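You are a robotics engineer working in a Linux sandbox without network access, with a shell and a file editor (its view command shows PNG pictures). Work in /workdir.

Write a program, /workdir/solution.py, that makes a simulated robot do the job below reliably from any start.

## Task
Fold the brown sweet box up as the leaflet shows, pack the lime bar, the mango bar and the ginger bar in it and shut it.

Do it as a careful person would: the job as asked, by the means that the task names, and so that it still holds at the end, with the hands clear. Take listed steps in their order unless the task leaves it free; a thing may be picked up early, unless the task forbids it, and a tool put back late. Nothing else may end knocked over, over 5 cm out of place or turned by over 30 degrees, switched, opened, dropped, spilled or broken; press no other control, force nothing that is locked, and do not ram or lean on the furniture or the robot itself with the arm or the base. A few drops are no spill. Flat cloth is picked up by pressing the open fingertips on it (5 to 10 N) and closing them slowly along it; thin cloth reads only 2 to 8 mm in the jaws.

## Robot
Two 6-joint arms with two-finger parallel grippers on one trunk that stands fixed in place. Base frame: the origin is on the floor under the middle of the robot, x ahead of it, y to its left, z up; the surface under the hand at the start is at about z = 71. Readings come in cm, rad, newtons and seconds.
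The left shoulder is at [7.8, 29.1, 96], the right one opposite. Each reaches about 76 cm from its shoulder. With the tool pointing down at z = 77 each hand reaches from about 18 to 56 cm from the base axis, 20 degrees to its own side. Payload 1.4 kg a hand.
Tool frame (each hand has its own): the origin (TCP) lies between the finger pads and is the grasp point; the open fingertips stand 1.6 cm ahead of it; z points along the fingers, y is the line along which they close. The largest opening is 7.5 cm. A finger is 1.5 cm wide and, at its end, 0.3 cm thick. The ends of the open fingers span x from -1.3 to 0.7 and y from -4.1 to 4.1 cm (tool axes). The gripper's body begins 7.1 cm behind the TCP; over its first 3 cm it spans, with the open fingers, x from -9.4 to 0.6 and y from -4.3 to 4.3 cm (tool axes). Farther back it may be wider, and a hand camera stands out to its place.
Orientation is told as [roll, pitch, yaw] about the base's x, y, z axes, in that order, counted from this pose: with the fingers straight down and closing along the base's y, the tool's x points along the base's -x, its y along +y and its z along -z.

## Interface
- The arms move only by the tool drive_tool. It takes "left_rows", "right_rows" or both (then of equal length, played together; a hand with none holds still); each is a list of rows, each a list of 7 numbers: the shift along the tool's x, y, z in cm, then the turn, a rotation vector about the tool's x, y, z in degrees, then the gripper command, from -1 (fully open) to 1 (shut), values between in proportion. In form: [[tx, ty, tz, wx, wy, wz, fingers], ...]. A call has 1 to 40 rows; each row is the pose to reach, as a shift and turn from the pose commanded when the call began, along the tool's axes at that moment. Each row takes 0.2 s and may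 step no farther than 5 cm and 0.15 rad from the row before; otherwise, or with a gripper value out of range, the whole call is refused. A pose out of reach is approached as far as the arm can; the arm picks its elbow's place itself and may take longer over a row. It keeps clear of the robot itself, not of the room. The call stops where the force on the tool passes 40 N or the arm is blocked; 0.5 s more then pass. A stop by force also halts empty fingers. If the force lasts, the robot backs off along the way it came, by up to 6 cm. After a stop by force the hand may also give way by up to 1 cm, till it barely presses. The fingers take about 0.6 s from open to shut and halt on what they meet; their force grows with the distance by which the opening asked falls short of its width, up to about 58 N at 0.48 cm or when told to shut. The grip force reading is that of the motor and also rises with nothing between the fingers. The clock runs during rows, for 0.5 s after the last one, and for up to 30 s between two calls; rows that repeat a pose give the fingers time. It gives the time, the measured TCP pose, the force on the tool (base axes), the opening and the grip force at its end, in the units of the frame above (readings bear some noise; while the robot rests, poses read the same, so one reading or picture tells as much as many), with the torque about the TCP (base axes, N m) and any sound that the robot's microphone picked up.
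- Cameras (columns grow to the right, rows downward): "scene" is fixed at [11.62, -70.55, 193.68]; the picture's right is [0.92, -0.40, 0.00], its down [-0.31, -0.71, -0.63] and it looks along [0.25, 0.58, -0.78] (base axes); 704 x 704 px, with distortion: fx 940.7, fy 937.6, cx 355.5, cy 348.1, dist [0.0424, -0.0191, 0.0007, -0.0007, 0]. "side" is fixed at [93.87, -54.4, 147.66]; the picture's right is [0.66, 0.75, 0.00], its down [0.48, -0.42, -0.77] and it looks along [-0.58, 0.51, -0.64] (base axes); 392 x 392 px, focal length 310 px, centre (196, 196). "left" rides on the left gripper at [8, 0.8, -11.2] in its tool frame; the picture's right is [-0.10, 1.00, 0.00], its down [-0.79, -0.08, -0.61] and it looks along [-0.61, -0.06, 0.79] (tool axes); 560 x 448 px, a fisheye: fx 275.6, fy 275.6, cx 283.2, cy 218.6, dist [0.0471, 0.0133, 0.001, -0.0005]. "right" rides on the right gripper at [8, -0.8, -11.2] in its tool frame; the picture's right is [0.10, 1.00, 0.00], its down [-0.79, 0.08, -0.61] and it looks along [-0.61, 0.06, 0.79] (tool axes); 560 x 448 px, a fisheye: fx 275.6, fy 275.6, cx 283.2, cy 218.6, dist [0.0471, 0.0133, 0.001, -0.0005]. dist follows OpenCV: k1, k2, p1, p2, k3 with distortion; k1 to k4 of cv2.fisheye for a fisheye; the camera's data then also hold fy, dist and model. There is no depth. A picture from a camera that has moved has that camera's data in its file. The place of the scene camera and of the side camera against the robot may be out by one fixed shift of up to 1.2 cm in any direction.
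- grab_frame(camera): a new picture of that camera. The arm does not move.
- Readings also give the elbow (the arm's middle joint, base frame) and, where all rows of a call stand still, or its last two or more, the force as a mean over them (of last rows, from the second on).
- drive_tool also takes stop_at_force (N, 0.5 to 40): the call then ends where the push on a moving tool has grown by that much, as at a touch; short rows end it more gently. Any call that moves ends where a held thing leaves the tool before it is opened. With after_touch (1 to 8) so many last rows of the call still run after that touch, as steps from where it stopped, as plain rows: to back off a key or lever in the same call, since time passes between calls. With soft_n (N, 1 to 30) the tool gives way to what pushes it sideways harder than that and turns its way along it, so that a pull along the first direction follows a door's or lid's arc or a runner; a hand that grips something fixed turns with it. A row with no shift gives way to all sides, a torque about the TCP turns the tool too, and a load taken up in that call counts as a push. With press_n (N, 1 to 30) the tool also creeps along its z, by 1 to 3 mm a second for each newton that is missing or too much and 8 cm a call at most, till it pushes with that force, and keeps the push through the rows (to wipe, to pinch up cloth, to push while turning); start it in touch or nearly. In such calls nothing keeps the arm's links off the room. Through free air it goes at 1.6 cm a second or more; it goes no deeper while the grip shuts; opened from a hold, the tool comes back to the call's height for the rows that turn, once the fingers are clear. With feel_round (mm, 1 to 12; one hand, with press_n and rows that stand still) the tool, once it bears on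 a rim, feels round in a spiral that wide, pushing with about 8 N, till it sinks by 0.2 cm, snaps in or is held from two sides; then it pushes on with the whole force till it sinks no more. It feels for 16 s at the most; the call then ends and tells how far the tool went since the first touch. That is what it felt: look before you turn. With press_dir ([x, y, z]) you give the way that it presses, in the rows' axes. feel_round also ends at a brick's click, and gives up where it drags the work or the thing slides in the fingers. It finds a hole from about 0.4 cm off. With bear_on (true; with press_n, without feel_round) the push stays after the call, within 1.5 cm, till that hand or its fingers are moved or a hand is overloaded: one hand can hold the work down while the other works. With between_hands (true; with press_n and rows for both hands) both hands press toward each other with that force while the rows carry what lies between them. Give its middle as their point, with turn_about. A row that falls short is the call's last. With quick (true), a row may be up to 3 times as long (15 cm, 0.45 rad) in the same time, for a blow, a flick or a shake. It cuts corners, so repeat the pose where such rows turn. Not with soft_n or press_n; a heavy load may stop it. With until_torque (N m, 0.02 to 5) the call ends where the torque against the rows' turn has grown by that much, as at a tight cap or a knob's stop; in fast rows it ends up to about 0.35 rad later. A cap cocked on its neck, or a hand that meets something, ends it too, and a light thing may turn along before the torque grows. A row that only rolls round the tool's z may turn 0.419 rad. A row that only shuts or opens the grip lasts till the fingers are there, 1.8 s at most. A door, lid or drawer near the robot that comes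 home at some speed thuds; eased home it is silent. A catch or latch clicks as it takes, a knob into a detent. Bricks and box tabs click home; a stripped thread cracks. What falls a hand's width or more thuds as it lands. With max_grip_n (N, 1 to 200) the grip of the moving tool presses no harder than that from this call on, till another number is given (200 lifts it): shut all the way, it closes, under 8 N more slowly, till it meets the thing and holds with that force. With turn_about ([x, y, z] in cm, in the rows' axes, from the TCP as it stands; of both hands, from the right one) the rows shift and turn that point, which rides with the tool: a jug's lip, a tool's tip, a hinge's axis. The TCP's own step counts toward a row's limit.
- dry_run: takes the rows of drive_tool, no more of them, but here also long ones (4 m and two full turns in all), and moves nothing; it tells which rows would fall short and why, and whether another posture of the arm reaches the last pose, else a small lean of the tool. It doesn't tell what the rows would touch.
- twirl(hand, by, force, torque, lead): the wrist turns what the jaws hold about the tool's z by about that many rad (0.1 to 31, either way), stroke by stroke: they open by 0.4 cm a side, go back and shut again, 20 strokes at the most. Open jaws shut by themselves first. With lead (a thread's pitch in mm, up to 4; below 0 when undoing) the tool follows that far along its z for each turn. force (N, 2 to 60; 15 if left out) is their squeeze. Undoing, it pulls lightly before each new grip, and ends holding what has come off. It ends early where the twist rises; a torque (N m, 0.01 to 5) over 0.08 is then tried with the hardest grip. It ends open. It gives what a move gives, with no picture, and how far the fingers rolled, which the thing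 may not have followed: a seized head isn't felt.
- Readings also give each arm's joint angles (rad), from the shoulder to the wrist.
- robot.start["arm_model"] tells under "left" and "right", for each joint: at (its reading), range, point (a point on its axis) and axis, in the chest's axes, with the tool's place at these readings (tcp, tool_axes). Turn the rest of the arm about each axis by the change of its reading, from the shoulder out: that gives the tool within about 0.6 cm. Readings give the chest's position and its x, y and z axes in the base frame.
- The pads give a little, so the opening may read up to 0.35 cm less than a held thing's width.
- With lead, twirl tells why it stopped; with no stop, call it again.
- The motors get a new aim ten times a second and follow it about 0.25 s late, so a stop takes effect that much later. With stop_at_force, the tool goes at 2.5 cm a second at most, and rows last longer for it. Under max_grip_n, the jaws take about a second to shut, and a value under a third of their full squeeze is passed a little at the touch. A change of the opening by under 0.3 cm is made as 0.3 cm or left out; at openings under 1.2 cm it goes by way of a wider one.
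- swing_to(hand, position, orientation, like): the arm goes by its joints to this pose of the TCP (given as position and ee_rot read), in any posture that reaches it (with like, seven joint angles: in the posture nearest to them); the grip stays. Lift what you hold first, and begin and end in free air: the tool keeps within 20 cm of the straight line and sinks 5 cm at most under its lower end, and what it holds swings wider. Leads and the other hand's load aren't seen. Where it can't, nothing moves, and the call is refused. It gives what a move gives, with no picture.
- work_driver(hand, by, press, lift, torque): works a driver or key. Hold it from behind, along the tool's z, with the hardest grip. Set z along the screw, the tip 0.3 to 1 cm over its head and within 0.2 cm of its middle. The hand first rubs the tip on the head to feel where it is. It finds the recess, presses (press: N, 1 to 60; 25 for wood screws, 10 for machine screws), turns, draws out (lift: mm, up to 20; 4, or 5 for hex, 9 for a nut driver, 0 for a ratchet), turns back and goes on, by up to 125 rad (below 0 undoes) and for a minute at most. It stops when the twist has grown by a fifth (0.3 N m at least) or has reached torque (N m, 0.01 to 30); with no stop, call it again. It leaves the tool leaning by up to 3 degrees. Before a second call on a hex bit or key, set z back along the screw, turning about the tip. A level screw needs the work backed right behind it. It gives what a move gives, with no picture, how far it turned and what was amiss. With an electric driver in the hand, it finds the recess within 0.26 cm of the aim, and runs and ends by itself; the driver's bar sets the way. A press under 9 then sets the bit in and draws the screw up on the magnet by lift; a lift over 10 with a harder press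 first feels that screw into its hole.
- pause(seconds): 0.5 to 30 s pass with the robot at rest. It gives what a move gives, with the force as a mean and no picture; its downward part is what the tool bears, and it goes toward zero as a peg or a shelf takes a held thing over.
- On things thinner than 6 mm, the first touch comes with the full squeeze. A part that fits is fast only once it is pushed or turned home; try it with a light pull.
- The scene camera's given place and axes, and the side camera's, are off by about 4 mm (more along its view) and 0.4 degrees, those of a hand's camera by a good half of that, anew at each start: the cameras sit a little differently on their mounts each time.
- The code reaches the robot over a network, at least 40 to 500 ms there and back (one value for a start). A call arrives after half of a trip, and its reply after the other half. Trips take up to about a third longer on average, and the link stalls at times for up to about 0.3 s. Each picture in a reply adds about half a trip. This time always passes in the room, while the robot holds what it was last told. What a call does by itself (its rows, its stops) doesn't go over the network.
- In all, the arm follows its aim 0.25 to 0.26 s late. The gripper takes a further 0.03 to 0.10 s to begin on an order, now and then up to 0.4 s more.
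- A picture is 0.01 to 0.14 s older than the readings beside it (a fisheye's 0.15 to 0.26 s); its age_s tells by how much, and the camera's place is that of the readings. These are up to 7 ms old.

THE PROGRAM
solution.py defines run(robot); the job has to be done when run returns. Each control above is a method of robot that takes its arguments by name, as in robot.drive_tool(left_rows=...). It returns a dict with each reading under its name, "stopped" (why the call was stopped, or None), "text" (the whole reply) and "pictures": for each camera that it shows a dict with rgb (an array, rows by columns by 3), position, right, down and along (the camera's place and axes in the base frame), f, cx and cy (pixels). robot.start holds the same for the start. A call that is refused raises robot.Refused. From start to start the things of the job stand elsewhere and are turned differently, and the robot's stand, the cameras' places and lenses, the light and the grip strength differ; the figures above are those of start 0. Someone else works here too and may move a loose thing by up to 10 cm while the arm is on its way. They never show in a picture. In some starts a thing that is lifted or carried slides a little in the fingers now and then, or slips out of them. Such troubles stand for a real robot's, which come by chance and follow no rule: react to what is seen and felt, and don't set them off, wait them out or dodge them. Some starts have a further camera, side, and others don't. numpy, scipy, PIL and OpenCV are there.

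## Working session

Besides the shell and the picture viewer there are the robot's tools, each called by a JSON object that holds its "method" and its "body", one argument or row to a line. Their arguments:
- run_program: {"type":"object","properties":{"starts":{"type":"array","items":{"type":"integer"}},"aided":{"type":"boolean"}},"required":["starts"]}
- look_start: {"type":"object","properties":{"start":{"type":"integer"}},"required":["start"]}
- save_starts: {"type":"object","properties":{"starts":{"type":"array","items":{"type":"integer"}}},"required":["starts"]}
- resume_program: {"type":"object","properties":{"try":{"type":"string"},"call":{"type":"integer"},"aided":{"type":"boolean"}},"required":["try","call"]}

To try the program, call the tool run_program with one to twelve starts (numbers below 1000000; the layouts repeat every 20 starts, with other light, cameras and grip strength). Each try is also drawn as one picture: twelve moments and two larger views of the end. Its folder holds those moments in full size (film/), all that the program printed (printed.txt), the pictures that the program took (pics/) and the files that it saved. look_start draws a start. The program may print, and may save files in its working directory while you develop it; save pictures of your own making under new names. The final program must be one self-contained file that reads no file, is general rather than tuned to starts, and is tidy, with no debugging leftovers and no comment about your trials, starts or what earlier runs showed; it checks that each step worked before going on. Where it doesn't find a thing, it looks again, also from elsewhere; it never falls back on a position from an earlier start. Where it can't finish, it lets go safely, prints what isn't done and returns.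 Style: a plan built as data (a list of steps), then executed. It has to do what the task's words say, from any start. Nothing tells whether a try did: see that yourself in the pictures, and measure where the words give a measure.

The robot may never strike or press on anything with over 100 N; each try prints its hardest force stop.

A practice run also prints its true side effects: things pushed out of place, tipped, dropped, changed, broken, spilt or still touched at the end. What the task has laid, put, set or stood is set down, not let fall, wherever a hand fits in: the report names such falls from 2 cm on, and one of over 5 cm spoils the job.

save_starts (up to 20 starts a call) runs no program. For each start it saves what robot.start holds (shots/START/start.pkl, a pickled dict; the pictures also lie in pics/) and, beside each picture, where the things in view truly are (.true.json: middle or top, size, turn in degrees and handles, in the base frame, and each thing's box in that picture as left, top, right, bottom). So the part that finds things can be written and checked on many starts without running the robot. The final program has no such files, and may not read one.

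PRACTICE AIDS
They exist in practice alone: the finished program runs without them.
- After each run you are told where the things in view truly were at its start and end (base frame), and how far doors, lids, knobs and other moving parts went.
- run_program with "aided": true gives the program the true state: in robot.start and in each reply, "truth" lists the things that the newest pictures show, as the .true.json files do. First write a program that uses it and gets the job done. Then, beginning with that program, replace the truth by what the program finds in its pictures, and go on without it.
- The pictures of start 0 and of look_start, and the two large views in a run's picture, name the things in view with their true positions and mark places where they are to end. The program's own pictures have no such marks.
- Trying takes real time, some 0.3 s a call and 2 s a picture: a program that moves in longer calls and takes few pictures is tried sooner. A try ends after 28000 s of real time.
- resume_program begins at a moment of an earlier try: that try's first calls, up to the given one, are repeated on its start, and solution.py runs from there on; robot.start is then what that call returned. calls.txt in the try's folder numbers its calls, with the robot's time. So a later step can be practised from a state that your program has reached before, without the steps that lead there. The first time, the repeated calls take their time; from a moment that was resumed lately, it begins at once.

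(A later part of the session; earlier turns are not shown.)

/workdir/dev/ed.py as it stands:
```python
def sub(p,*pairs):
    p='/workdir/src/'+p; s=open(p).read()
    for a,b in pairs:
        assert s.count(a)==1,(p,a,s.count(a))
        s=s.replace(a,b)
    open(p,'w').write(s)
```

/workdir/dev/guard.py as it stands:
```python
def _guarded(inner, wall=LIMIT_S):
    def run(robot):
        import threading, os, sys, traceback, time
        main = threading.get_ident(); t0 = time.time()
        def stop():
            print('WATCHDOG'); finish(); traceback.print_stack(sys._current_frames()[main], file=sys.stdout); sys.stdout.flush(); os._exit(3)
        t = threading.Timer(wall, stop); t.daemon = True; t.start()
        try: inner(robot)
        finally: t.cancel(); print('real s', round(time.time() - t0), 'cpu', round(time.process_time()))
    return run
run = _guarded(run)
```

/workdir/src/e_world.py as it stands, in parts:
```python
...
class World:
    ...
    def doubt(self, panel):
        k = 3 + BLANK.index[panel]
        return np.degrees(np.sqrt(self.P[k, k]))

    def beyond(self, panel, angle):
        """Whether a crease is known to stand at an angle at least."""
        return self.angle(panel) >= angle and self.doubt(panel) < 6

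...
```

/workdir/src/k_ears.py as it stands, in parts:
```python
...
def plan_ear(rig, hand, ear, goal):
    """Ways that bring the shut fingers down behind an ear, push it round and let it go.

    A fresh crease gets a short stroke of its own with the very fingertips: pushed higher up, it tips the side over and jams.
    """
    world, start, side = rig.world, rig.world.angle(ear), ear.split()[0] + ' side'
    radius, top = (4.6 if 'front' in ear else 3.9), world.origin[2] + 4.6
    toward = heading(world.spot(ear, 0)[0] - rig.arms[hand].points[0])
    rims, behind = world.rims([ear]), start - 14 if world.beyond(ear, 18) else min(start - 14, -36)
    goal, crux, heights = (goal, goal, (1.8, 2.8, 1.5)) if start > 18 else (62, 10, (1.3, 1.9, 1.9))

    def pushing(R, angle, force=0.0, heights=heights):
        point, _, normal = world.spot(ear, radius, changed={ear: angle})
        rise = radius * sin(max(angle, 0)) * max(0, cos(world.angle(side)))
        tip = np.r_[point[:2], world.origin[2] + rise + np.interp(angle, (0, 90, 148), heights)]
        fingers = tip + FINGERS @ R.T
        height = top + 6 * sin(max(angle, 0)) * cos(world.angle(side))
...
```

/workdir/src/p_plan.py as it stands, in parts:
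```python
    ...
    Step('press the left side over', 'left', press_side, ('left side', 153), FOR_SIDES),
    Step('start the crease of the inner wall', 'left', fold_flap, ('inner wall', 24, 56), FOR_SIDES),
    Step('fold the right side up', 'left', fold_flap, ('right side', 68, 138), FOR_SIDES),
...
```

```bash
cd /workdir && cat src/f_rig.py && cat dev/x3.py
```

```text
# ---------------------------------------------------------------- moving and looking

class Rig:
    """Moves the hands in true coordinates and keeps the filter up to date."""

    def __init__(self, robot):
        self.robot = robot
        self.arms = {hand: Arm(robot.start, hand) for hand in HANDS}
        self.world = World(self.arms)
        self.clicks, self.holds, self.view, self.place, self.packed = 0, {}, None, None, []

    def take(self, reply):
        for arm in self.arms.values():
            arm.read(reply)
        self.clicks += str(reply.get('heard', '')).count('click')
        return reply

    def wait(self, seconds):
        self.take(self.robot.pause(seconds=seconds))

    def picture(self, hand):
        return self.take(self.robot.grab_frame(camera=hand))['pictures'][hand]

    def here(self, hand):
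        arm = self.arms[hand]
        return Way(*arm.aimed()[1:], arm.gap)

    def track(self, arm, ways, speed, spin):
        """The joint commands, openings, expected readings and loads, row by row."""
        true, tip, R = arm.aimed()
        last, rows = (arm.aim + arm.load / STIFFNESS, arm.gap, arm.aim, arm.load), []
        for way in ways:
            count = int(np.linalg.norm(way.tip - tip) / 3) + 1 if way.straight else 1
            spun, gap, load = log_rot(way.R @ R.T), last[1], last[3]
            for s in np.arange(1, count + 1) / count:
                part = Way(tip + s * (way.tip - tip), exp_rot(s * spun) @ R, 0, way.force)
                part.at = part.tip + way.at - way.tip
                true, aim, wanted, miss = arm.plan(part, true if way.straight else arm.seed(way.tip))
                if miss > 0.5:
                    raise Failed(f'the {arm.name} hand cannot reach {np.round(part.tip)}')
                wanted = load + s * (wanted - load)
                goal = (aim + wanted / STIFFNESS, gap + s * (way.gap - gap), aim, wanted)
                rows += self.between(arm, last, goal, speed, spin)
                last = goal
            tip, R = way.tip, way.R
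        aim = arm.aim
        for k, row in enumerate(rows):
            arm.drag, aim = np.clip(arm.drag + (row[2] - aim) / np.radians(0.3), -1, 1), row[2]
            rows[k] = (row[0] + arm.drag * FRICTION - SAG, *row[1:])
        return rows

    @staticmethod
    def between(arm, a, b, speed, spin):
        poses = [arm.chain(a[0] + s * (b[0] - a[0]))[:2] for s in np.linspace(0, 1, 7)]
        steps = [max(np.linalg.norm(p[0] - o[0]) / speed, np.linalg.norm(log_rot(p[1] @ o[1].T)) / spin)
                 for o, p in zip(poses, poses[1:])]
        count = int(6 * max(steps)) + 1
        return [tuple(u + (v - u) * s for u, v in zip(a, b)) for s in np.arange(1, count + 1) / count]

    def send(self, arm, rows, options):
        tip0, R0 = arm.chain(arm.command)[:2]
        sent = []
        for command, gap, _, _ in rows:
            tip, R = arm.chain(command)[:2]
            shift = (tip - TIP * R[:, 2] - tip0 + TIP * R0[:, 2]) @ R0
            grip = np.clip(1 - 2 * gap / OPEN, -1, 1)
            sent.append([float(v) for v in (*shift, *np.degrees(log_rot(R0.T @ R)), grip)])
        reply = self.take(self.robot.drive_tool(**{arm.name + '_rows': sent}, **options))
        arm.command, arm.gap, arm.aim, arm.load = rows[-1]
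        return reply

    def move(self, hand, ways, speed=3.0, spin=0.11, rest=1, hitches=3, **options):
        """Takes a hand along the ways, going on after so many stops at card leaving a pad. Tells whether it got through."""
        arm = self.arms[hand]
        rows = self.track(arm, ways, speed, spin)
        rows += rows[-1:] * rest
        while rows:
            reply = self.send(arm, rows[:40], options)
            if not reply['stopped'] and not any('out of reach' in key for key in reply):
                rows = rows[40:]
                continue
            self.recover(hand, reply)
            slip = re.search(r'row (\d+).*left the tool', reply['stopped'] or '')
            if not slip or hitches == 0:
                return False
            rows, hitches = rows[min(int(slip[1]), len(rows)) - 1:], hitches - 1
            rows[:1] = self.between(arm, (arm.command, arm.opening, arm.aim, arm.load), rows[0], 1.5, spin)
        return True

    def recover(self, hand, reply):
        """A stop takes the push off both hands. Puts it back on one that holds the box down."""
        other = OTHER[hand]
        self.arms[hand].anchor()
        hold = self.holds.pop(other, None)
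        if hold is None:
            self.arms[other].adrift = True
            return
        if np.linalg.norm(reply[other + '_wrist_force']) < 0.4 * np.linalg.norm(hold.force):
            self.arms[other].anchor()
            self.move(other, [hold.moved(force=(0, 0, 0)), hold], speed=1.0)
        self.holds[other] = hold

    def travel(self, hand, way, over=None):
        """Takes a hand to a pose over the top of the box, or else over a given height above the table."""
        arm, here = self.arms[hand], self.here(hand)
        clear = max(self.world.top(), self.world.origin[2] + 2.6) + 1.5 if over is None else self.world.origin[2] + over
        near = np.linalg.norm((way.tip - here.tip)[:2]) < 2 and np.linalg.norm(log_rot(way.R @ here.R.T)) < 0.2
        if near and not arm.adrift:
            self.move(hand, [way])
            return
        for height in clear + np.arange(0, 13, 3):
            up, above = (arm.within_reach(w.moved(EZ * max(0, height - w.tip[2]), force=(0, 0, 0))) for w in (here, way))
            a, b = arm.plan(up, arm.aimed()[0])[0], arm.plan(above, arm.seed(above.tip))[0]
            poses = [arm.chain(a + s * (b - a))[:2] for s in np.linspace(0, 1, 12)]
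            if min((HAND_POINTS @ R.T + tip)[:, 2].min() for tip, R in poses) + arm.errors[18] > clear - 1.2:
                break
        above.straight = False
        self.move(hand, [up, above, way], rest=1 + 2 * arm.adrift)
        for _ in range(3):
            if not arm.adrift and np.abs(arm.q - arm.aim).max() < 0.04:
                break
            arm.command, arm.aim, arm.adrift = arm.command + arm.q - arm.aim, arm.q.copy(), False
            self.move(hand, [way])

    def park(self, hand):
        """Takes a hand out of the other's way."""
        arm = self.arms[hand]
        azimuth = 25 * np.sign(arm.points[0, 1])
        tip = np.r_[arm.points[0, :2] + 24 * np.array([cos(azimuth), sin(azimuth)]), 96]
        if np.linalg.norm(arm.pose()[0] - tip) > 4:
            self.travel(hand, Way(tip, leaning(azimuth, 0, 0), OPEN))

    def choose(self, hand, options, what, coming=None):
        """The best of several (ways to check, bonus, result) that the arm can reach, clear of the other's ways."""
        arm, now, balls = self.arms[hand], self.here(hand).R, self.arms[OTHER[hand]].room(coming)
        best = (-np.inf, None)
        for ways, bonus, result in sorted(options, key=lambda option: -option[1]):
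            bonus -= 0.02 * np.linalg.norm(log_rot(ways[0].R @ now.T))
            if 0.15 + bonus > best[0]:
                room = arm.margin(ways, balls)
                if room > 0.02 and min(room, 0.15) + bonus > best[0]:
                    best = (min(room, 0.15) + bonus, result)
        if best[1] is None:
            raise Failed(f'the {hand} hand cannot reach {what}')
        return best[1]

    def insist(self, hand, way, direction, most):
        """Pushes harder along a direction till the fingertips have got to their place. Gives the way with that push."""
        arm = self.arms[hand]
        for _ in range(3):
            short = (way.tip - arm.pose()[0]) @ direction
            J = direction @ arm.jacobian(arm.q)[:3]
            push = np.clip(way.force @ direction + short / (0.01 * J @ (J / STIFFNESS)), 0, most)
            if short < 0.12 or push < way.force @ direction + 0.2:
                break
            way = way.moved(force=way.force + (push - way.force @ direction) * direction)
            self.move(hand, [way], speed=0.5)
        return way

    def guide(self, hand, ways, most, more=(0, 0, 0), **options):
        """Takes a hand along the ways, adding the push that keeps the fingertips on them. Gives that push."""
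        arm, more = self.arms[hand], np.array(more, float)
        for way in ways:
            for _ in range(4):
                arrived = self.move(hand, [way.moved(force=way.force + more)], **options)
                miss, J = way.tip - arm.pose()[0], arm.jacobian(arm.q)[:3]
                if arrived:
                    before, more = more, more + np.linalg.solve(0.01 * J @ (J / STIFFNESS).T, miss)
                    more /= max(1, np.linalg.norm(more) / most)
                    if np.linalg.norm(miss) < 0.25 or np.linalg.norm(more - before) < 0.2:
                        break
            print('      force', (way.force + more) @ self.world.axes, 'miss', miss @ self.world.axes, end=''); peek(self, hand)  # DEV
        return more

    def lift_off(self, hand, height=5.0):
        """Takes the push off a hand where it has got to, so that it drags nothing along, and draws it back."""
        here = Way(*self.arms[hand].pose(), self.arms[hand].gap)
        self.holds.pop(hand, None)
        self.move(hand, [here.moved(0.3 * EZ)], speed=1.5, rest=0)
        for back in (-here.R[:, 2], EZ):
            if self.move(hand, [self.arms[hand].within_reach(here.moved(0.3 * EZ + height * back))], speed=2.0):
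                return

    def look(self, hand, cases=()):
        """Learns from a new picture, beginning with the case, of several sets of creases' angles, that it bears out best."""
        def merit(case):
            self.world.assume(case, 5)
            return self.world.fit(hand, self.view)[0].merit

        for _ in range(4):
            before = self.arms[hand].q
            self.wait(0.5)
            if np.abs(self.arms[hand].q - before).max() < 0.004:
                break
        self.view = self.world.view(hand, self.picture(hand))
        if cases:
            print('    cases', [round(merit(case)) for case in cases])  # DEV
            merit(max(cases, key=merit))
        return self.world.update(hand, self.view)

    def measure(self, hand, panel, angle, spread):
        """Looks for a crease's angle near what is expected, and else at any angle."""
        for allowed in (spread, 40):
            self.world.expect(panel, angle, allowed)
            if self.look(hand) and self.world.doubt(panel) < 4:
                return
        self.world.expect(panel, angle, spread)

    def survey(self, hand, cases=()):
        """Looks for the box from above, from one place after another. The first of the cases is the tallest."""
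        arm = self.arms[hand]
        for x, y, height, roll in ((0, 3, 17, 0), (-4, -6, 20, 35), (-4, 10, 20, -35), (-8, 2, 24, 0)):
            self.world.assume(cases[0] if cases else {}, 5)
            middle = self.world.origin + (x, y, 0)
            azimuth = heading(middle - arm.points[0])
            reach = min(np.linalg.norm((middle - arm.points[0])[:2]) - 6, 44)
            tip = np.r_[arm.points[0, :2] + reach * np.array([cos(azimuth), sin(azimuth)]), middle[2] + height]
            tip[2] = max(tip[2], self.world.top() + 3)
            views = [Way(tip, leaning(azimuth, tilt, roll), OPEN) for tilt in (0, 10, 20, 30)]
            self.travel(hand, self.choose(hand, [([way], -0.03 * k, way) for k, way in enumerate(views)], 'a view of the box'))
            if self.look(hand, cases):
                return
        raise Failed('the box is not to be seen')

    def approach(self, hand, plan, done=lambda: False):
        """Goes to the first way of a plan and looks, till the plan stays the same. Gives it, or None if the job is done."""
        ways = plan()
        for _ in range(5):
            first = ways[0][0]
            self.travel(hand, first)
            if not self.look(hand):
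                self.survey(hand)
                first = self.here(hand)
            if done():
                return None
            ways = plan()
            if np.linalg.norm(ways[0][0].tip - first.tip) < 2 and np.linalg.norm(log_rot(ways[0][0].R @ first.R.T)) < 0.15:
                return ways
        raise Failed('the box does not stay where it is seen')

    def achieve(self, hand, plan, act, done, what, tries=4):
        """Repeats an action, planned anew from a fresh look each time, till a look shows that it has worked."""
        for _ in range(tries):
            ways = self.approach(hand, plan, done)
            if ways is None:
                return
            act(*ways)
            if self.look(hand) and done():
                return
        raise Failed(what)


def clear_hand(rig, hand):
    """Lets go of the card, draws a hand back and parks it."""
    arm = rig.arms[hand]
    with suppress(Failed, rig.robot.Refused):
        if arm.grip > 2 and arm.opening > 0.2:
            rig.move(hand, [Way(*arm.pose(), min(arm.opening + 2, OPEN))], rest=3)
        if arm.pose()[0][2] < rig.world.origin[2] + 7:
            rig.lift_off(hand, 8)
    rig.holds.pop(hand, None)
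    with suppress(Failed, rig.robot.Refused):
        rig.park(hand)
NAMES='find side side2 iw far far2 surv lbe rbe lfe rfe up lift raise nudge roll rwing lwing flap liftlid back lime mango ginger shut'.split()
assert len(NAMES)==len(PLAN)
def main(rig):
    for k in range(NAMES.index(FROM) if FROM else 0,len(PLAN)):
        snap(rig,NAMES[k])
        if NAMES[k]==UNTIL: return
        if not carry_out(rig,PLAN[k],PLAN[k-1]): print('GAVE UP at',NAMES[k]); return
    clear_hands(rig); snap(rig,'done')
```

```bash
cd /workdir && cat src/n_bars.py
```

```text
# ---------------------------------------------------------------- the bars

BAR = np.array([9.6, 3.6, 1.7])
BAR_WEIGHT = 0.6
# A wrapper's colour, as the logarithms of red over green and of green over blue.
WRAPPERS = {'lime': (-0.46, 0.96), 'mango': (0.59, 1.32), 'ginger': (1.1, 0.36)}
CORNERS = np.array([(x, y, z) for x in (-0.5, 0.5) for y in (-0.5, 0.5) for z in (-0.5, 0.5)])


class Bar:
    """A bar that lies on its face or on its side."""

    def __init__(self, middle, yaw, size):
        self.middle, self.yaw, self.size = np.asarray(middle, float), yaw, size

    def corners(self):
        return self.middle + (CORNERS * self.size) @ turn(EZ, self.yaw).T

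    def lies_like(self, other):
        return np.linalg.norm(self.middle - other.middle) < 0.8 and abs(wrap(2 * (self.yaw - other.yaw))) < 8 and self.size[1] == other.size[1]

    def fills(self, arm):
        """Whether the jaws stand as wide as the bar is."""
        return abs(arm.opening - self.size[1]) < 0.6


def wrapper_patches(rgb, name):
    """The outlines of the patches that have a wrapper's colour, the largest first."""
    red, green, blue = cv2.split(cv2.GaussianBlur(rgb.astype(np.float32), (0, 0), 0.8) + 5)
    colour, wanted = np.dstack([np.log(red / green), np.log(green / blue)]), np.array(WRAPPERS[name])
    depth = np.maximum(colour @ wanted / (wanted @ wanted), 1)
    mask = np.linalg.norm((colour - depth[..., None] * wanted) * (1.3, 1), axis=2) < 0.45
    mask = cv2.morphologyEx(cv2.dilate(mask.astype(np.uint8), np.ones((2, 2))), cv2.MORPH_OPEN, np.ones((3, 3)))
    patches = cv2.findContours(mask, cv2.RETR_EXTERNAL, cv2.CHAIN_APPROX_NONE)[0]
    return [p[:, 0] - 0.5 for p in sorted(patches, key=cv2.contourArea, reverse=True)[:6] if cv2.contourArea(p) > 40]


def fit_bar(outline, eye, size, table, in_sight):
    """The bar whose shadow, cast from the camera on the outline's plane, matches it. Gives the misfit too."""
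    (x, y), (a, b), yaw = cv2.minAreaRect(outline[:, :2].astype(np.float32))
    around = np.array([(cos(angle), sin(angle)) for angle in (yaw + np.add.outer([0, 90, 180, 270], [-12, 0, 12])).ravel()])
    distance = np.linalg.norm(outline.mean(0) - eye)
    reach, weight = (outline[:, :2] @ around.T).max(0) + 0.003 * distance, np.ones(len(around))

    def spans(v):
        rays = Bar(v[:3], 10 * v[3], size).corners() - eye
        return (eye + rays * (outline[0, 2] - eye[2]) / rays[:, 2:])[:, :2] @ around.T

    def misfit(v):
        over = spans(v).max(0) - reach
        return np.r_[over * np.where(over > 0, weight, 1), 0.03 * distance * (v[2] - size[2] / 2 - table - 0.6)]

    v = np.array([x, y, table + 0.6 + size[2] / 2, (yaw + 90 * (a < b)) / 10])
    for _ in range(3):
        weight = np.where(in_sight(Bar(v[:3], 10 * v[3], size).corners()), 1, 0.02)[spans(v).argmax(0)]
        v = least_squares(misfit, v).x
    return np.sqrt((misfit(v) ** 2).sum() / weight.sum()) + (weight.mean() < 0.5), Bar(v[:3], 10 * v[3], size)


def see_bar(rig, name):
    """Where the right hand's newest picture shows a bar, or None."""
    world, arm = rig.world, rig.arms['right']
    view, (R, eye) = rig.view, arm.camera(arm.errors)
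    table, (panel_R, panel_t) = world.origin[2] - HALF_CARD, world.panels()

    def in_sight(points):
        hidden = BLANK.depth(R.T @ panel_R, (panel_t - eye) @ R, (points - eye) @ R, 0)[0] > 0.5
        return (view.read(view.open, view.project((points - eye) @ R)) > 0.9) & ~hidden

    rays = [view.rays(patch) @ R.T for patch in wrapper_patches(view.picture['rgb'], name)]
    patches = [eye + ray * (table + 2 - eye[2]) / ray[:, 2:] for ray in rays if ray[:, 2].max() < -0.2]
    fits = []
    for patch in patches[:3]:
        near = [other for other in patches if np.linalg.norm(other - patch.mean(0), axis=1).max() < 10]
        for outline in [patch] + [np.vstack(near)] * (len(near) > 1):
            for size, doubt in ((BAR, 0), (BAR[[0, 2, 1]], 0.05)):
                misfit, bar = fit_bar(outline, eye, size, table, in_sight)
                if -0.7 < bar.middle[2] - size[2] / 2 - table < 2.7:
                    fits.append((misfit + doubt, bar))
    misfit, bar = min(fits, key=lambda fit: fit[0], default=(1, None))
    rig.misfit = misfit  # DEV
    return bar if misfit < 0.3 else None


def find_bar(rig, name):
    """Looks for a bar from where the hand is, and then from one place after another."""
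    world, arm = rig.world, rig.arms['right']
    for place in (None, (46, -16), world.at(0, -8, 0)[:2], (53, -22), (38, -12), (42, -28)):
        if place is not None:
            tip = np.r_[place, world.origin[2] + 12]
            views = [Way(tip, leaning(azimuth, tilt, 0), OPEN) for tilt in (12, 22) for azimuth in (70, 45)]
            rig.travel('right', rig.choose('right', [([way], -0.02 * k, way) for k, way in enumerate(views)], 'a view of the bars'), 8)
        rig.look('right')
        bar = see_bar(rig, name)
        if bar is not None:
            return bar
    raise Failed(f'the {name} bar is not to be seen')


def is_packed(world, bar):
    """Whether a bar lies on the base, clear of where the wings and the lid's flap come down."""
    x, y, z = world.local(bar.corners()).T
    return np.abs(x).max() < 6.75 and y.min() > -5.3 and y.max() < 7 and z.min() < 0.95


def round_bar(world, bar, tilt, aslant, gap):
    """Fingers on both sides of a bar, leaning along it toward the lid and aslant away from the robot."""
    azimuth = world.yaw + 90 + wrap(2 * (bar.yaw - world.yaw - 90)) / 2
    R = turn(turn(EZ, azimuth)[:, 0], -aslant) @ leaning(azimuth, tilt, 0)
    return Way(bar.middle + (bar.size[2] / 2 - 0.95 + 1.3 * sin(aslant)) * EZ, R, gap)


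def pick_bar(rig, name, bar):
    """Takes a bar up gently. Gives it as it lay and the grasp, or None if the fingers do not hold it."""
    world, arm = rig.world, rig.arms['right']
    for _ in range(4):
        room = 0.8 if np.abs(world.local(bar.middle)[:2]).max() < 7 else 2.0
        options = []
        for tilt in (24, 30, 15):
            for aslant in (0, 5, 10, 15, 20):
                grasp = round_bar(world, bar, tilt, aslant, bar.size[1] + room)
                if grasp.clearance(world.rims()) > 0.1:
                    options.append(([grasp, grasp.moved(7 * EZ)], -0.015 * aslant - 0.002 * abs(tilt - 24), grasp))
        grasp = rig.choose('right', options, f'the {name} bar')
        rig.travel('right', grasp.moved(6 * EZ), over=8)
        before, bar = bar, find_bar(rig, name)
        if bar.lies_like(before) and np.linalg.norm(rig.here('right').tip - grasp.tip) < 6.5:
            break
    else:
        return None
    grasp = grasp.moved(bar.middle - before.middle)
    print('    bar', name, bar.middle, round(bar.yaw), bar.size, round(rig.misfit, 2), truth_of(rig).get(name + ' bar', {}).get('centre'))  # DEV
    rig.move('right', [grasp.moved(2 * EZ), grasp], speed=1.5, rest=2, max_grip_n=5)
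    rig.move('right', [grasp.moved(gap=0)], rest=9)
    where(rig, 'right', 'grip'); print(arm.grip)  # DEV
    high = grasp.moved((world.origin[2] + 5.7 + bar.size[2] / 2 - bar.middle[2]) * EZ, 0, BAR_WEIGHT * EZ)
    if bar.fills(arm) and rig.move('right', [high], speed=1.5, hitches=0) and bar.fills(arm):
        return bar, grasp
    rig.move('right', [Way(*arm.pose(), bar.size[1] + room)], rest=3)
    rig.move('right', [high.moved(gap=bar.size[1] + room, force=(0, 0, 0))], speed=1.5)
    return None


def plan_laying(rig, bar, x):
    world, options = rig.world, []
    for tilt in (24, 30, 36):
        laid = round_bar(world, Bar(world.at(x, 0.9, HALF_CARD + bar.size[2] / 2), world.yaw + 90, bar.size), tilt, 0, 0)
        options.append(([laid, laid.moved(5.6 * EZ)], -0.002 * tilt, laid))
    return rig.choose('right', options, 'the inside of the box')


def set_bar_down(rig, bar, laid):
    """Lowers the held bar to a place, lets it go and draws the fingers up."""
    arm, more = rig.arms['right'], np.zeros(3)
    if bar.fills(arm):
        rig.move('right', [laid.moved(5.6 * EZ, 0, BAR_WEIGHT * EZ)], speed=1.5, hitches=0)
        more = rig.guide('right', [laid.moved(2.2 * EZ, 0, BAR_WEIGHT * EZ)], 1.5, speed=1.5, hitches=0) * (1, 1, 0)
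    if bar.fills(arm):
        rig.move('right', [laid.moved(-0.1 * EZ, 0, more - 0.5 * EZ)], speed=0.7, rest=2, hitches=0)
        where(rig, 'right', 'laid')  # DEV
    here = Way(*arm.pose(), bar.size[1] + 0.5, more)
    rig.move('right', [here], rest=4)
    rig.move('right', [here.moved((laid.tip[2] + height - here.tip[2]) * EZ) for height in (2, 7)], speed=1.2)


def lay_bar(rig, bar, grasp, x):
    """Carries the held bar low over the front wall and lays it in the box, or else back where it lay."""
    arm = rig.arms['right']
    arm.carried = CORNERS * (11, 4.2, 2.6) @ turn(EY, 24).T
    try:
        laid = plan_laying(rig, bar, x)
        for _ in range(3):
            held = rig.move('right', [laid.moved(5.6 * EZ, force=BAR_WEIGHT * EZ)], speed=2.0, hitches=0)
            rig.look('right')
            before, laid = laid, plan_laying(rig, bar, x)
            if not held or np.linalg.norm(laid.tip - before.tip) < 1.5:
                break
    except Failed:
        laid = grasp
        raise
    finally:
        arm.carried = None
        set_bar_down(rig, bar, laid)
        rig.world.stir(0.15, 0.7)


def pack_bar(rig, name, x):
    """Packs a bar at an x of the box, or farther to the left where the one before needs the room."""
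    x = np.clip(min([x] + [other - 4.35 for other in rig.packed]), x - 0.6, x)
    for _ in range(5):
        bar = find_bar(rig, name)
        print('    seen', name, rig.world.local(bar.middle), round(wrap(bar.yaw - rig.world.yaw)), round(rig.misfit, 2), truth_of(rig).get(name + ' bar', {}).get('centre'))  # DEV
        if is_packed(rig.world, bar):
            rig.packed.append(rig.world.local(bar.middle)[0])
            return
        held = pick_bar(rig, name, bar)
        if held:
            lay_bar(rig, *held, x)
    raise Failed(f'the {name} bar is not in the box')
```

```bash
cd /workdir && cp -r src src_ctx18_start && cat dev/mk.py | head -60 && cd dev && python3 - <<'E'
from ed import sub
sub('p_plan.py',("('inner wall', 24, 56)","('inner wall', 21, 52)"))
sub('k_ears.py',("start - 14 if world.beyond(ear, 18) else min(start - 14, -36)","start - 14 if world.beyond(ear, 18) else min(start - 14, -36 if 'left' in ear or world.doubt(ear) > 5 else -22)"))
E
cd .. && cat src/l_front.py
```

```text
#!/usr/bin/env python3
"""mk.py exp.py [RUNprefix:stepname ...] ; env LIMIT UNTIL"""
import sys,glob,pickle,base64,zlib,os,py_compile
os.chdir('/workdir')
s=''.join(open(f).read() for f in sorted(glob.glob('src/*.py')))
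states=[]
for a in sys.argv[2:]:
    run,step=a.split(':')
    for f in glob.glob(f'runs/{run}/dev.pkl') or sorted(glob.glob(f'runs/{run}*/dev.pkl')):
        for n,(name,blob,key) in pickle.load(open(f,'rb'))['snaps'].items():
            if name==step: states.append((n,name,key,base64.b64encode(zlib.compress(blob)).decode())); print(f.split('/')[1],n,name)
s+='UNTIL=%r\n'%os.environ.get('UNTIL')
s+=f'STATES={states!r}\n'+open('dev/harness.py').read()+open(sys.argv[1]).read()+'\n'+open('dev/guard.py').read().replace('LIMIT_S',os.environ.get('LIMIT','600'))
open('solution.py','w').write(s); py_compile.compile('solution.py',doraise=True)


# ---------------------------------------------------------------- the front wall

LATCHED = {'front wall': 89.5, 'wall top': 78, 'inner wall': 101, 'left side': 88.7, 'right side': 88.7,
           'left front ear': 89.6, 'right front ear': 89.6}
SPRUNG = [{'front wall': wall, 'wall top': top, 'inner wall': inner, 'left side': 85, 'right side': 85}
          for wall in (52, 35, 15) for top, inner in ((0, 65), (0, 85), (28, 78), (45, 68))]
# The left hand's push on the ridge and the opening of the right jaws, one after the other.
RIDGE_WORK = [(10, 0), (18, 0), (25, 0), (25, 1.1), (25, 1.4), (25, 0), (28, 1.2), (15, 0), (28, 0), (28, 1.1), (28, 1.8), (28, 0),
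              (28, 1.2), (20, 0)]


def brace(rig, hand, push):
    """Lets the hand that holds the box down lean against a push along the box's y."""
    way = rig.holds[hand]
    rig.move(hand, [way.moved(force=way.force - push * rig.world.axes[:, 1])], speed=1.0)


def facing(world, flip, y, z, tilt, gap=0.0, push=0.0, press=0.0, x=0.0):
    """Fingers that lean toward the lid, the nearer one with its tip at (x, y, z) of the box."""
    closing = world.axes @ (0, cos(tilt), sin(tilt))
    R = frame(world.axes @ (0, sin(tilt), -cos(tilt)), flip * closing)
    return Way(world.at(x, y, z) + gap / 2 * closing, R, gap, world.axes @ (0, push, -press))


def swinging(world, flip, tilt, middle, angle, radius, inward=0.0, onward=0.0):
    """Shut fingers at an angle round a crease of the front, pushing toward it and round it."""
    return facing(world, flip, middle[0] - radius * cos(angle), middle[1] + radius * sin(angle), tilt, 0,
                  inward * cos(angle) + onward * sin(angle), inward * sin(angle) - onward * cos(angle))


def plan_front(rig, strokes, what, tilts=(45, 40, 35)):
    options = [([way for ways in strokes(flip, tilt) for way in ways][::2], -0.004 * abs(tilt - tilts[0]), strokes(flip, tilt))
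               for flip in (1, -1) for tilt in tilts]
    return rig.choose('right', options, what)


def push_inner_wall(rig, down, push, back, rest):
    brace(rig, 'left', 2)
    rig.move('right', down, speed=1.5, max_grip_n=10)
    rig.guide('right', push, 5, speed=0.7)
    where(rig, 'right'); peek(rig, 'right')  # DEV
    rig.wait(4)
    rig.move('right', back, speed=1.2)
    rig.world.stir(0.5)
    rig.world.expect('front wall', rig.world.angle('front wall'), 2)
    rig.world.expect('inner wall', rest, 12)


def raise_inner_wall(rig):
    """Lets the edge of the inner wall ride up the face of the shut fingers, which keeps the front wall down."""
    world = rig.world

    def strokes(flip, tilt):
        def ramp(angle, push=0.0):
            lean = np.interp(angle, (36, 52, 96), (tilt, 28, 6))
            y = -13 - 4.8 * cos(angle) + (4.8 * sin(angle) - 1.1) * sin(lean - 13) / cos(lean - 13)
            return facing(world, flip, y, 1.1, lean, push=push)

        start = world.angle('inner wall')
        down = [facing(world, flip, -18.7, z, tilt) for z in (8, 1.1)]
        push = [ramp(angle, 2) for angle in (34, 42, 52, 62, 74, 86, 96) if angle > min(start, 45)]
        return down, push, [ramp(angle) for angle in (85, 65, 40)] + down[::-1]

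    rig.achieve('right', lambda: plan_front(rig, strokes, 'the inner wall'), lambda *ways: push_inner_wall(rig, *ways, 50),
                lambda: world.beyond('inner wall', 41), 'the inner wall does not come up', 3)


def crease_inner_wall(rig):
    """Pushes the inner wall up and right over, while the front wall, not yet creased, stays down."""
    world = rig.world

    def strokes(flip, tilt):
        def round_crease(*step):
            return swinging(world, flip, tilt, (-12.55, 0.4), *step)

        start = world.angle('inner wall')
        arc = [(45, 3.6, 0, 1), (62, 3.5, 0, 1.5), (82, 3.3, 0, 2), (105, 3.1, 0.3, 2), (130, 3, 0.3, 2), (150, 3, 0.3, 2)]
        _, y, _ = world.local(world.spot('inner wall', 5.0)[0])
        down = [facing(world, flip, min(y, -13) - 1.5, z, tilt) for z in (8, np.interp(start, (40, 60), (2, 2.8)))]
        back = [round_crease(angle, 3) for angle in (125, 95, 65)] + [facing(world, flip, -17, 9, tilt)]
        return down, [round_crease(*step) for step in arc if step[0] > start - 8], back

    raise_inner_wall(rig)
    rig.achieve('right', lambda: plan_front(rig, strokes, 'the inner wall'), lambda *ways: push_inner_wall(rig, *ways, 85),
                lambda: world.beyond('inner wall', 72), 'the inner wall does not stay folded', 2)


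def crease_front_wall(rig):
    """Takes the upright inner wall by its faces and lifts it till the front wall's crease gives."""
    world = rig.world

    def strokes(flip, tilt):
        def holding(angle, gap, up=0.0):
            lean = tilt - 0.15 * angle
            y, z = -7.15 - 5.4 * cos(angle) - 2.2 * sin(lean), 5.4 * sin(angle) + 2.2 * cos(lean)
            return facing(world, flip, y - gap / 2 * cos(lean), z - gap / 2 * sin(lean), lean, gap, up * sin(angle), -up * cos(angle), -2.5)

        start = world.angle('front wall')
        around = holding(start, 4.0)
        over = around.moved(-6 * around.R[:, 2])
        return [over, around], [holding(angle, 0, np.interp(angle, (start, 20), (0, 3))) for angle in np.linspace(start, 36, 6)]

    def act(down, lift):
        brace(rig, 'left', 0)
        rig.move('right', down, speed=1.5, max_grip_n=20)
        rig.move('right', lift[:1], rest=6)
        rig.move('right', lift, speed=0.5, rest=3)
        rig.insist('right', lift[-1], unit(lift[-1].force), 8)
        where(rig, 'right'); peek(rig, 'right')  # DEV
        rig.wait(4)
        rig.move('right', lift[3:4], speed=0.8)
        rig.move('right', [Way(*rig.arms['right'].pose(), 4.5)], rest=3)
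        rig.lift_off('right', 6.5)
        world.stir(0.5)
        world.expect('front wall', 18, 10)
        world.expect('inner wall', 65, 12)

    rig.achieve('right', lambda: plan_front(rig, strokes, 'the inner wall', (0, 5, 10)), act, lambda: world.beyond('front wall', 11),
                'the front wall does not come up')


def raise_front(rig):
    """Pushes the shut fingers under the corner of the creased front wall and swings it upright."""
    world = rig.world

    def strokes(flip, tilt):
        start = world.angle('front wall')
        arc = [(8, 5.6, 0.5, 0), (15, 5.0, 1.5, 1), (30, 4.8, 1.5, 2), (50, 4.4, 0.5, 2.5), (70, 4.0, 0, 2.5), (86, 3.8, 0, 2.5)]
        push = [swinging(world, flip, tilt, (-7.45, 0), *step) for step in arc if step[0] > start - 22]
        low = world.local(push[0].tip)[2]
        outer = min(world.local(world.spot('inner wall', out)[0])[1] for out in (0, 5))
        down = [facing(world, flip, outer - 1.5, z, tilt) for z in (8, low)]
        return down, push, [facing(world, flip, y, z, tilt) for y, z in ((-9.5, 3), (-13, 3), (-15, 10))]

    def act(down, push, back):
        brace(rig, 'left', 2.5)
        rig.move('right', down, speed=1.5, max_grip_n=10)
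        rig.move('right', push, speed=0.7, rest=3)
        where(rig, 'right'); peek(rig, 'right')  # DEV
        rig.wait(4)
        rig.move('right', back, speed=1.2)
        world.stir(0.5)
        world.expect('front wall', 46, 12)
        world.expect('inner wall', world.angle('inner wall'), 8)

    rig.achieve('right', lambda: plan_front(rig, strokes, 'the front wall'), act, lambda: world.beyond('front wall', 35),
                'the front wall does not stay up')


def roll_front(rig):
    """One finger stands the front wall up while the other rolls the inner wall over the ears; then they pinch them."""
    world = rig.world

    def strokes(flip, tilt):
        def behind(angle, radius, lean, gap, push, press):
            y, z = -7.15 - radius * cos(angle) - 0.15 * sin(angle), radius * sin(angle) - 0.15 * cos(angle)
            return facing(world, flip, y, z, lean, gap, push, press)

        start, outer = world.angle('front wall'), world.local(world.spot('wall top', 0.7)[0])[1]
        low = min(3.2, 4.7 * sin(start) - 0.5)
        first = facing(world, flip, outer - 1.2 - 4.4 * cos(tilt), low, tilt, 4.4)
        up = [facing(world, flip, outer + 0.3, low, tilt, 4.4, 1), behind(70, 3.45, tilt, 4.4, 1.5, 0), behind(83, 3.5, tilt, 4.3, 1.8, 0)]
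        roll = [(83, 3.3, tilt, 4.0, 1.5, 2.5), (82, 2.7, tilt, 4.0, 1, 5), (82, 2.0, 38, 3.9, 0.5, 7), (85, 1.9, 28, 3.2, 0.5, 7),
                (88, 1.8, 17, 2.3, 1, 6), (90, 1.7, 8, 1.6, 1, 4), (90, 1.6, 0, 1.1, 1, 2)]
        return [first.moved(5.5 * EZ), first], up, [behind(*step) for step in roll]

    down, up, roll = rig.approach('right', lambda: plan_front(rig, strokes, 'the inner wall'))
    rig.move('right', down, speed=1.5, max_grip_n=30)
    more = rig.guide('right', up, 4, speed=0.8)
    rig.guide('right', roll, 10, more, speed=0.8, spin=0.06)
    where(rig, 'right', 'rolled'); peek(rig, 'right')  # DEV
    return np.sign(roll[-1].R[:, 1] @ world.axes[:, 1])


def pinch_aside(rig, flip):
    """Slides the pinching fingers along the rolled wall, out of the left hand's way. Gives that pinch, or None if it fails."""
    world, arm = rig.world, rig.arms['right']

    def pinching(x, lean):
        way = facing(world, flip, -7.2, 1.6, -0.12 * lean, 1.1, x=x)
        return Way(way.tip, turn(world.axes[:, 1], -lean) @ way.R, 1.8)

    rig.move('right', [pinching(0, 0)], rest=3, max_grip_n=30)
    rig.guide('right', [pinching(-2, 20), pinching(-3.5, 40)], 4, speed=0.8, spin=0.06)
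    rig.move('right', [Way(*arm.pose(), 0)], rest=7)
    where(rig, 'right', 'pinch'); peek(rig, 'right')  # DEV
    pinch = Way(*arm.pose(), 0)
    height = world.local(pinch.tip)[2]
    return pinch.moved((1.5 - height) * EZ) if 0.65 < arm.opening < 1.5 and height < 3.4 else None


def press_ridge(rig, pinch, y):
    """Presses the rolled wall's ridge down, while the right jaws by turns slide the tabs over their slots and ease off."""
    world, clicks = rig.world, rig.clicks

    def ridge(y, z):
        options = [Way(world.at(5.5, y, z), leaning(world.yaw - 90, tilt, -45), 0) for tilt in (25, 30, 35)]
        return rig.choose('left', [([way], -0.2 * k, way) for k, way in enumerate(options)], 'the top of the front wall')

    rig.travel('left', ridge(-4.5, 8.2))
    rig.look('left')
    rig.guide('left', [ridge(y, 6.7)], 2, speed=0.8)
    rig.look('left')
    way = ridge(y, 5.0)
    aside = rig.guide('left', [way.moved(0.7 * EZ)], 2, speed=0.8) * (1, 1, 0)
    rig.move('left', [way.moved(force=aside - 3 * EZ)], speed=0.8, rest=3)
    for force, gap in RIDGE_WORK:
        rig.holds['left'] = way.moved(force=aside - force * (EZ + 0.04 * world.axes[:, 1]))
        rig.move('left', [rig.holds['left']], speed=0.5)
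        rig.move('right', [pinch.moved(gap=gap)], rest=5)
        where(rig, 'left', (force, gap, rig.arms['right'].opening, rig.arms['right'].grip, world.local(rig.arms['right'].pose()[0]))); peek(rig, 'left', 'front wall', 'wall top', 'inner wall')  # DEV
        if rig.clicks > clicks:
            break
    rig.lift_off('left', 6)
    where(rig, 'right', 'latched'); peek(rig, 'right')  # DEV


def latch_front(rig):
    """Rolls the front wall over the ears till its tabs click home."""
    world, clicks = rig.world, rig.clicks
    if not world.beyond('front wall', 30):
        raise_front(rig)
    pinch = pinch_aside(rig, roll_front(rig))
    if pinch:
        rig.lift_off('left', 6)
        world.assume({**LATCHED, 'wall top': 58, 'inner wall': 121}, 1.5)
        for y in (-6.5, -6.25, -6.75):
            if rig.clicks == clicks:
                world.stir(0.6, 2, 0.5)
                press_ridge(rig, pinch, y)
    if 'left' in rig.holds:
        rig.lift_off('left', 6)
    rig.park('left')
    here = Way(*rig.arms['right'].pose(), 4 if rig.clicks > clicks else OPEN)
    rig.move('right', [here], rest=4)
    rig.move('right', [rig.arms['right'].within_reach(here.moved(7 * EZ))], speed=1.5)
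    rig.park('right')
    world.stir(0.6, 2)
    if rig.clicks > clicks:
        for panel, angle in LATCHED.items():
            world.lock(panel, angle)
    rig.survey('left', () if rig.clicks > clicks else SPRUNG)
    if not world.beyond('front wall', 84):
        raise Failed('the tabs of the front wall do not click home')
```

```bash
cd /workdir && UNTIL=lift LIMIT=1500 dev/mk.py dev/x3.py 074_start18:rbe 074_start5:lfe 074_start12:up 074_start14:up
```

```text
074_start18 325 rbe
074_start5 397 lfe
074_start12 396 up
074_start14 459 up
```

{"method": "resume_program", "body": {
  "try": "074_start18",
  "call": 325,
  "aided": true
}}

```text
start 18: the program crashed; ended at 683 s after 24 calls; force stops 1, the hardest at 40 N; side effects: sweets is still touched; picture: runs/078_start18/film.png
truly, at the start (base frame, cm): brown sweet box middle [49.3, 19.5, 73.1], turned 3.0 degrees; lime bar middle [40.8, -12.0, 74.7], turned -83.0 degrees; brown sweet box inside top [49.3, 19.7, 73.3], turned 3.0 degrees; mango bar middle [48.7, -11.1, 74.7], turned -83.0 degrees; ginger bar middle [56.7, -10.2, 74.7], turned -83.0 degrees; brown sweet box left side middle [38.8, 18.9, 73.1], turned to -0.0 degrees (shut 90.0, open 0.0); brown sweet box left front ear middle [39.4, 9.2, 73.1], turned to -0.0 degrees (shut 90.0, open 0.0); brown sweet box left back ear middle [38.3, 28.4, 73.1], turned to 0.0 degrees (shut 90.0, open 0.0); wooden tray middle [28.0, -41.5, 74.1], turned 0.0 degrees; brown sweet box front wall middle [49.9, 10.0, 73.1], turned to -0.0 degrees (shut 90.0, open 0.0); brown sweet box back wall middle [48.8, 29.0, 73.1], turned to -0.0 degrees (shut 90.0, open 0.0); brown sweet box wall top middle [50.0, 7.3, 73.1], turned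 to -0.0 degrees (shut 90.0, open 0.0); brown sweet box inner wall middle [50.2, 4.6, 73.1], turned to 0.0 degrees (shut 90.0, open 0.0); brown sweet box left lid wing middle [38.8, 37.8, 73.1], turned to 0.0 degrees (shut 90.0, open 0.0); brown sweet box right side middle [59.8, 20.1, 73.1], turned to -0.0 degrees (shut 90.0, open 0.0); brown sweet box lid middle [48.3, 38.0, 73.1], turned to 0.0 degrees (shut 90.0, open 0.0)
truly, at the end (base frame, cm): brown sweet box middle [39.5, 17.8, 73.1], turned -10.0 degrees; lime bar middle [40.8, -12.0, 74.7], turned -83.0 degrees; brown sweet box inside top [39.5, 18.0, 73.3], turned -10.0 degrees; mango bar middle [48.7, -11.1, 74.7], turned -83.0 degrees; ginger bar middle [56.7, -10.2, 74.7], turned -83.0 degrees; brown sweet box front wall middle [37.8, 8.4, 73.2], turned to 0.2 degrees (shut 90.0, open 0.0); brown sweet box right back ear middle [46.6, 23.6, 75.9], turned to 87.6 degrees (shut 90.0, open 0.0); brown sweet box wall top middle [37.4, 5.8, 73.2], turned to -0.1 degrees (shut 90.0, open 0.0); brown sweet box right side middle [47.9, 16.3, 75.5], turned to 80.2 degrees (shut 90.0, open 0.0); brown sweet box right front ear middle [46.3, 6.7, 75.5], turned to -1.2 degrees (shut 90.0, open 0.0); brown sweet box inner wall middle [36.9, 3.4, 74.2], turned to 26.8 degrees (shut 90.0, open 0.0); brown sweet box left side middle [31.4, 19.2, 75.5], turned to 88.3 degrees (shut 90.0, open 0.0); brown sweet box back wall middle [41.2, 27.2, 73.1], turned to -0.0 degrees (shut 90.0, open 0.0); brown sweet box left front ear middle [28.6, 10.1, 75.5], turned to -23.4 degrees (shut 90.0, open 0.0); brown sweet box right lid wing middle [52.1, 34.6, 73.2], turned to 0.0 degrees (shut 90.0, open 0.0); brown sweet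 box left back ear middle [35.2, 25.7, 75.6], turned to 85.1 degrees (shut 90.0, open 0.0)
truly, parts that move: brown sweet box left side turns from 90 (shut) to 0 (open) degrees: -0 at the start, -0 to 151.5 on the way, 88.3 at the end; brown sweet box left front ear turns from 90 (shut) to 0 (open) degrees: -0 at the start, -47.5 to 0.2 on the way, -23.4 at the end; brown sweet box left back ear turns from 90 (shut) to 0 (open) degrees: 0 at the start, -47.5 to 146.9 on the way, 85.1 at the end; brown sweet box front wall turns from 90 (shut) to 0 (open) degrees: -0 at the start, -0.1 to 0.3 on the way, 0.2 at the end; brown sweet box back wall turns from 90 (shut) to 0 (open) degrees: -0 at the start, -0.4 to -0 on the way, -0 at the end; brown sweet box wall top turns from 90 (shut) to 0 (open) degrees: -0 at the start, -0.3 to 4 on the way, -0.1 at the end; brown sweet box inner wall turns from 90 (shut) to 0 (open) degrees: 0 at the start, -0.1 to 51.7 on the way, 26.8 at the end; brown sweet box left lid wing turns from 90 (shut) to 0 (open) degrees: 0 at the start, 0 to 0 on the way, 0 at the end
real s 79 cpu 3
Traceback (most recent call last):
  File "solution.py", line 2328, in run
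    try: inner(robot)
         ~~~~~^^^^^^^
  File "solution.py", line 2301, in run
    finally: finish()
             ~~~~~~^^
  File "solution.py", line 2285, in finish
    pickle.dump(dict(log=RIG[0].robot.log, looks=LOOKS, snaps=SNAPS, moves=MOVES), open('dev.pkl', 'wb'))
                         ^^^^^^^^^^^^^^^^
AttributeError: 'NoneType' object has no attribute 'log'
```

```bash
cd /workdir && tail -30 runs/078_start18/out.txt | cut -c1-250; cat dev/harness.py; cat dev/guard.py
```

```text
resumed rbe 325 mismatch 0.02
== rbe @326 t=635.3
  #330 l 0.89/135 box 39.5 17.5 -11 err(-0.1 -0.3 -0.4 -1 t0) ls 87/88 lfe -9~5/-23 lbe 87/85 rs 82/80 iw 26/27
    goal 62 short 0.7    #335 true {'rbe': 39.6, 'rs': 93.7, 'lfe': -23.4}
  #339 l 0.87/141 box 39.5 17.5 -11 err(-0.0 -0.3 -0.4 -1 t0) lfe -9~5/-23 rbe 23/22
  #342 l 0.87/103 box 39.5 17.5 -10 err(-0.0 -0.3 -0.4 -0 t0) lfe -9~5/-23
    goal 148 short 0.5    #344 true {'rbe': 150.9, 'lfe': -23.4}
  #348 l 0.86/144 box 39.5 17.3 -11 err(-0.0 -0.5 -0.4 -1 t0) lfe -9~5/-23 rbe 89/88
Traceback (most recent call last):
  File "solution.py", line 2299, in run
    try: main(rig)
         ~~~~^^^^^
  File "solution.py", line 2316, in main
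    snap(rig,NAMES[k])
    ~~~~^^^^^^^^^^^^^^
  File "solution.py", line 2264, in snap
    SNAPS[rob.n] = (name, pickle.dumps(rig.__dict__), [r['time_s'], *r['left_position'], *r['right_position']]); rig.robot = rob
                          ~~~~~~~~~~~~^^^^^^^^^^^^^^
AttributeError: Can't get local object 'plan_ear.<locals>.pushing'


# ================= dev harness
import pickle, base64, time, zlib
np.set_printoptions(precision=2, suppress=True, linewidth=170)
class Proxy:
    def __init__(s, robot, n0):
        s.tried = -99; s.r, s.n, s.log, s.start, s.Refused, s.truth = robot, n0, [], robot.start, robot.Refused, robot.start.get('truth')
    def __getattr__(s, name):
        f = getattr(s.r, name)
        def call(**k):
            r = f(**k); s.n += 1; s.t = r.get('time_s')
            if r.get('truth'): s.truth = r['truth']
            s.log.append((s.n, name, k, {a: b for a, b in r.items() if a not in ('pictures', 'text')}))
            odd = [f'{a}={str(r[a])[:90]}' for a in r if not a.startswith(('left_', 'right_', 'chest')) and a not in ('stopped', 'text', 'time_s', 'truth', 'pictures', 'taken') and 'allow' not in a and 'stop' not in a and 'head' not in a]
            if r.get('stopped') or odd: print(f'   #{s.n}', (r.get('stopped') or '').replace('; the commanded pose is now the measured one', '').replace('stopped in ', 'STOP '), *odd)
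            return r
        return call
def short(n): return ''.join(w[0] for w in n.split()) if ' ' in n else n
def truth_of(rig): return {t['name'].replace('brown sweet box', '').strip(): t for t in rig.robot.truth or []}
LOOKS = []
_update = World.update
def _upd(self, hand, picture):
    rig = RIG[0]; rob = rig.robot
    LOOKS.append((rob.n, hand, pickle.dumps(self), rob.truth))
    _fit = World.fit; got = []
    def fit(s, h, v): got.append(_fit(s, h, v)); return got[-1]
    World.fit = fit
    try: ok = _update(self, hand, picture)
    finally: World.fit = _fit
    f, moved = got[-1]; T = truth_of(rig); b = T.get(''); out = []
    for n in BLANK.names[1:]:
        a, t = self.angle(n), T.get(n, {}).get('now')
        if abs(a) > 2 or (t and abs(t) > 2):
            if VERBOSE or self.doubt(n) > 4 or (t is not None and abs(t - a) > 3.5) or abs(a - LAST.get(n, 0)) > 3:
                out.append(f"{short(n)} {a:.0f}" + (f"~{self.doubt(n):.0f}" if self.doubt(n) > 2 else '') + (f"/{t:.0f}" if t is not None else ''))
        LAST[n] = a
    e = '' if not b else f" err({self.x[0]-b['centre'][0]:.1f} {self.x[1]-b['centre'][1]:.1f} {self.x[2]-b['centre'][2]:.1f} {self.yaw-b['yaw']:.0f} t{b.get('tilt')})"
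    print(f"  #{rob.n} {hand[0]} {'' if ok else 'NOT SEEN '}{'WIDE ' if moved else ''}{f.share:.2f}/{f.seen:.0f} box {self.x[0]:.1f} {self.x[1]:.1f} {self.yaw:.0f}{e}", *out)
    return ok
World.update = _upd
RIG, LAST, VERBOSE, SNAPS = [None], {}, False, {}
def snap(rig, name):
    r = rig.take(rig.robot.pause(seconds=0.5)); rob = rig.robot; rig.robot = None; rig.view = None; rig.place = None
    SNAPS[rob.n] = (name, pickle.dumps(rig.__dict__), [r['time_s'], *r['left_position'], *r['right_position']]); rig.robot = rob
    print(f'== {name} @{rob.n} t={r["time_s"]}')
    finish()
FROM = None
def begin(robot):
    global FROM
    r = robot.start
    if r.get('time_s', 0) > 0.1:
        key = np.array([r['time_s'], *r['left_position'], *r['right_position']])
        n, FROM, k, blob = min(STATES, key=lambda s: np.abs(key - s[2]).sum()); print('resumed', FROM, n, 'mismatch', np.abs(key - k).max().round(2))
        rig = Rig.__new__(Rig); rig.__dict__.update(Loader(io.BytesIO(zlib.decompress(base64.b64decode(blob)))).load()); rig.robot = Proxy(robot, n)
        rig.__dict__.setdefault('holds', {}); rig.__dict__.setdefault('packed', []); rig.__dict__.setdefault('clicks', 0); rig.world.__dict__.setdefault('locked', np.zeros(14, bool))
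        for a in rig.arms.values(): a.__dict__.setdefault('adrift', False); a.__dict__.setdefault('carried', None)
    else: rig = Rig(Proxy(robot, 0))
    RIG[0] = rig; return rig
import io, sys, types
class Loader(pickle.Unpickler):
    def find_class(s, m, n): return globals()[n] if n in ('Arm', 'World', 'Way', 'Rig') else super().find_class(m, n)
_m = types.ModuleType('boxdev'); sys.modules['boxdev'] = _m
for _c in (Arm, World, Way, Rig): _c.__module__ = 'boxdev'; setattr(_m, _c.__name__, _c)
def finish():
    pickle.dump(dict(log=RIG[0].robot.log, looks=LOOKS, snaps=SNAPS, moves=MOVES), open('dev.pkl', 'wb'))
MOVES = []
_move = Rig.move
def _mv(self, hand, ways, *a, **k):
    arm = self.arms[hand]; q0, c0 = arm.q.copy(), arm.command.copy(); r = _move(self, hand, ways, *a, **k)
    MOVES.append(dict(n=self.robot.n, hand=hand, q0=q0, c0=c0, q=arm.q.copy(), c=arm.command.copy(), aim=arm.aim.copy(), load=arm.load.copy(), g=arm.weight(arm.q), ok=r)); return r
Rig.move = _mv
def where(rig, hand, tag=''):
    tip, R = rig.arms[hand].pose(); w = rig.world; a = rig.arms[hand]
    print(f'    {tag} {hand[0]} tip', w.local(tip), 'z', R[:, 2] @ w.axes, 'dq', np.degrees(a.q - a.aim).round(1), 'gap', a.opening)
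def run(robot):
    import contextlib, traceback
    with open('out.txt', 'w', buffering=1) as f, contextlib.redirect_stdout(f):
        rig = begin(robot)
        try: main(rig)
        except Exception: traceback.print_exc(limit=-3, file=f)
        finally: finish()
def peek(rig, hand, *panels):
    T = truth_of(rig)
    if any(p not in T for p in panels) and rig.robot.truth and getattr(rig.robot, 'tried', -99) < rig.robot.n - 12: rig.picture(hand); rig.robot.tried = rig.robot.n; T = truth_of(rig)
    print(f'    #{rig.robot.n} true', {short(n): t['now'] for n, t in T.items() if abs(t.get('now', 0)) > 1.5 and (n in panels or abs(t['now'] - rig.world.angle(n)) > 4)})
def tell(rig,hand,panel,tag=''):
    T=truth_of(rig); a=rig.arms[hand]; tip,R=a.pose(); w=rig.world; i=BLANK.index[panel]
    out=w.axes@BLANK.out[i]; o=w.at(*BLANK.pivot[i]); c=R[:,1]*np.sign(R[:,1]@out)
    inner,outer=tip-c*a.opening/2-o,tip+c*a.opening/2-o
    r=[l for l in rig.robot.log if hand+'_gripper_force' in l[3]][-1][3]
    print(f"   #{rig.robot.n} {np.round(tag,2) if not isinstance(tag,str) else tag} tilt {np.degrees(np.arcsin(c[2])):.1f} in {inner@out:.2f} gap {a.opening:.2f} G {r[hand+'_gripper_force']} a {T.get(panel,{}).get('now')}")
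def _guarded(inner, wall=LIMIT_S):
    def run(robot):
        import threading, os, sys, traceback, time
        main = threading.get_ident(); t0 = time.time()
        def stop():
            print('WATCHDOG'); finish(); traceback.print_stack(sys._current_frames()[main], file=sys.stdout); sys.stdout.flush(); os._exit(3)
        t = threading.Timer(wall, stop); t.daemon = True; t.start()
        try: inner(robot)
        finally: t.cancel(); print('real s', round(time.time() - t0), 'cpu', round(time.process_time()))
    return run
run = _guarded(run)
```

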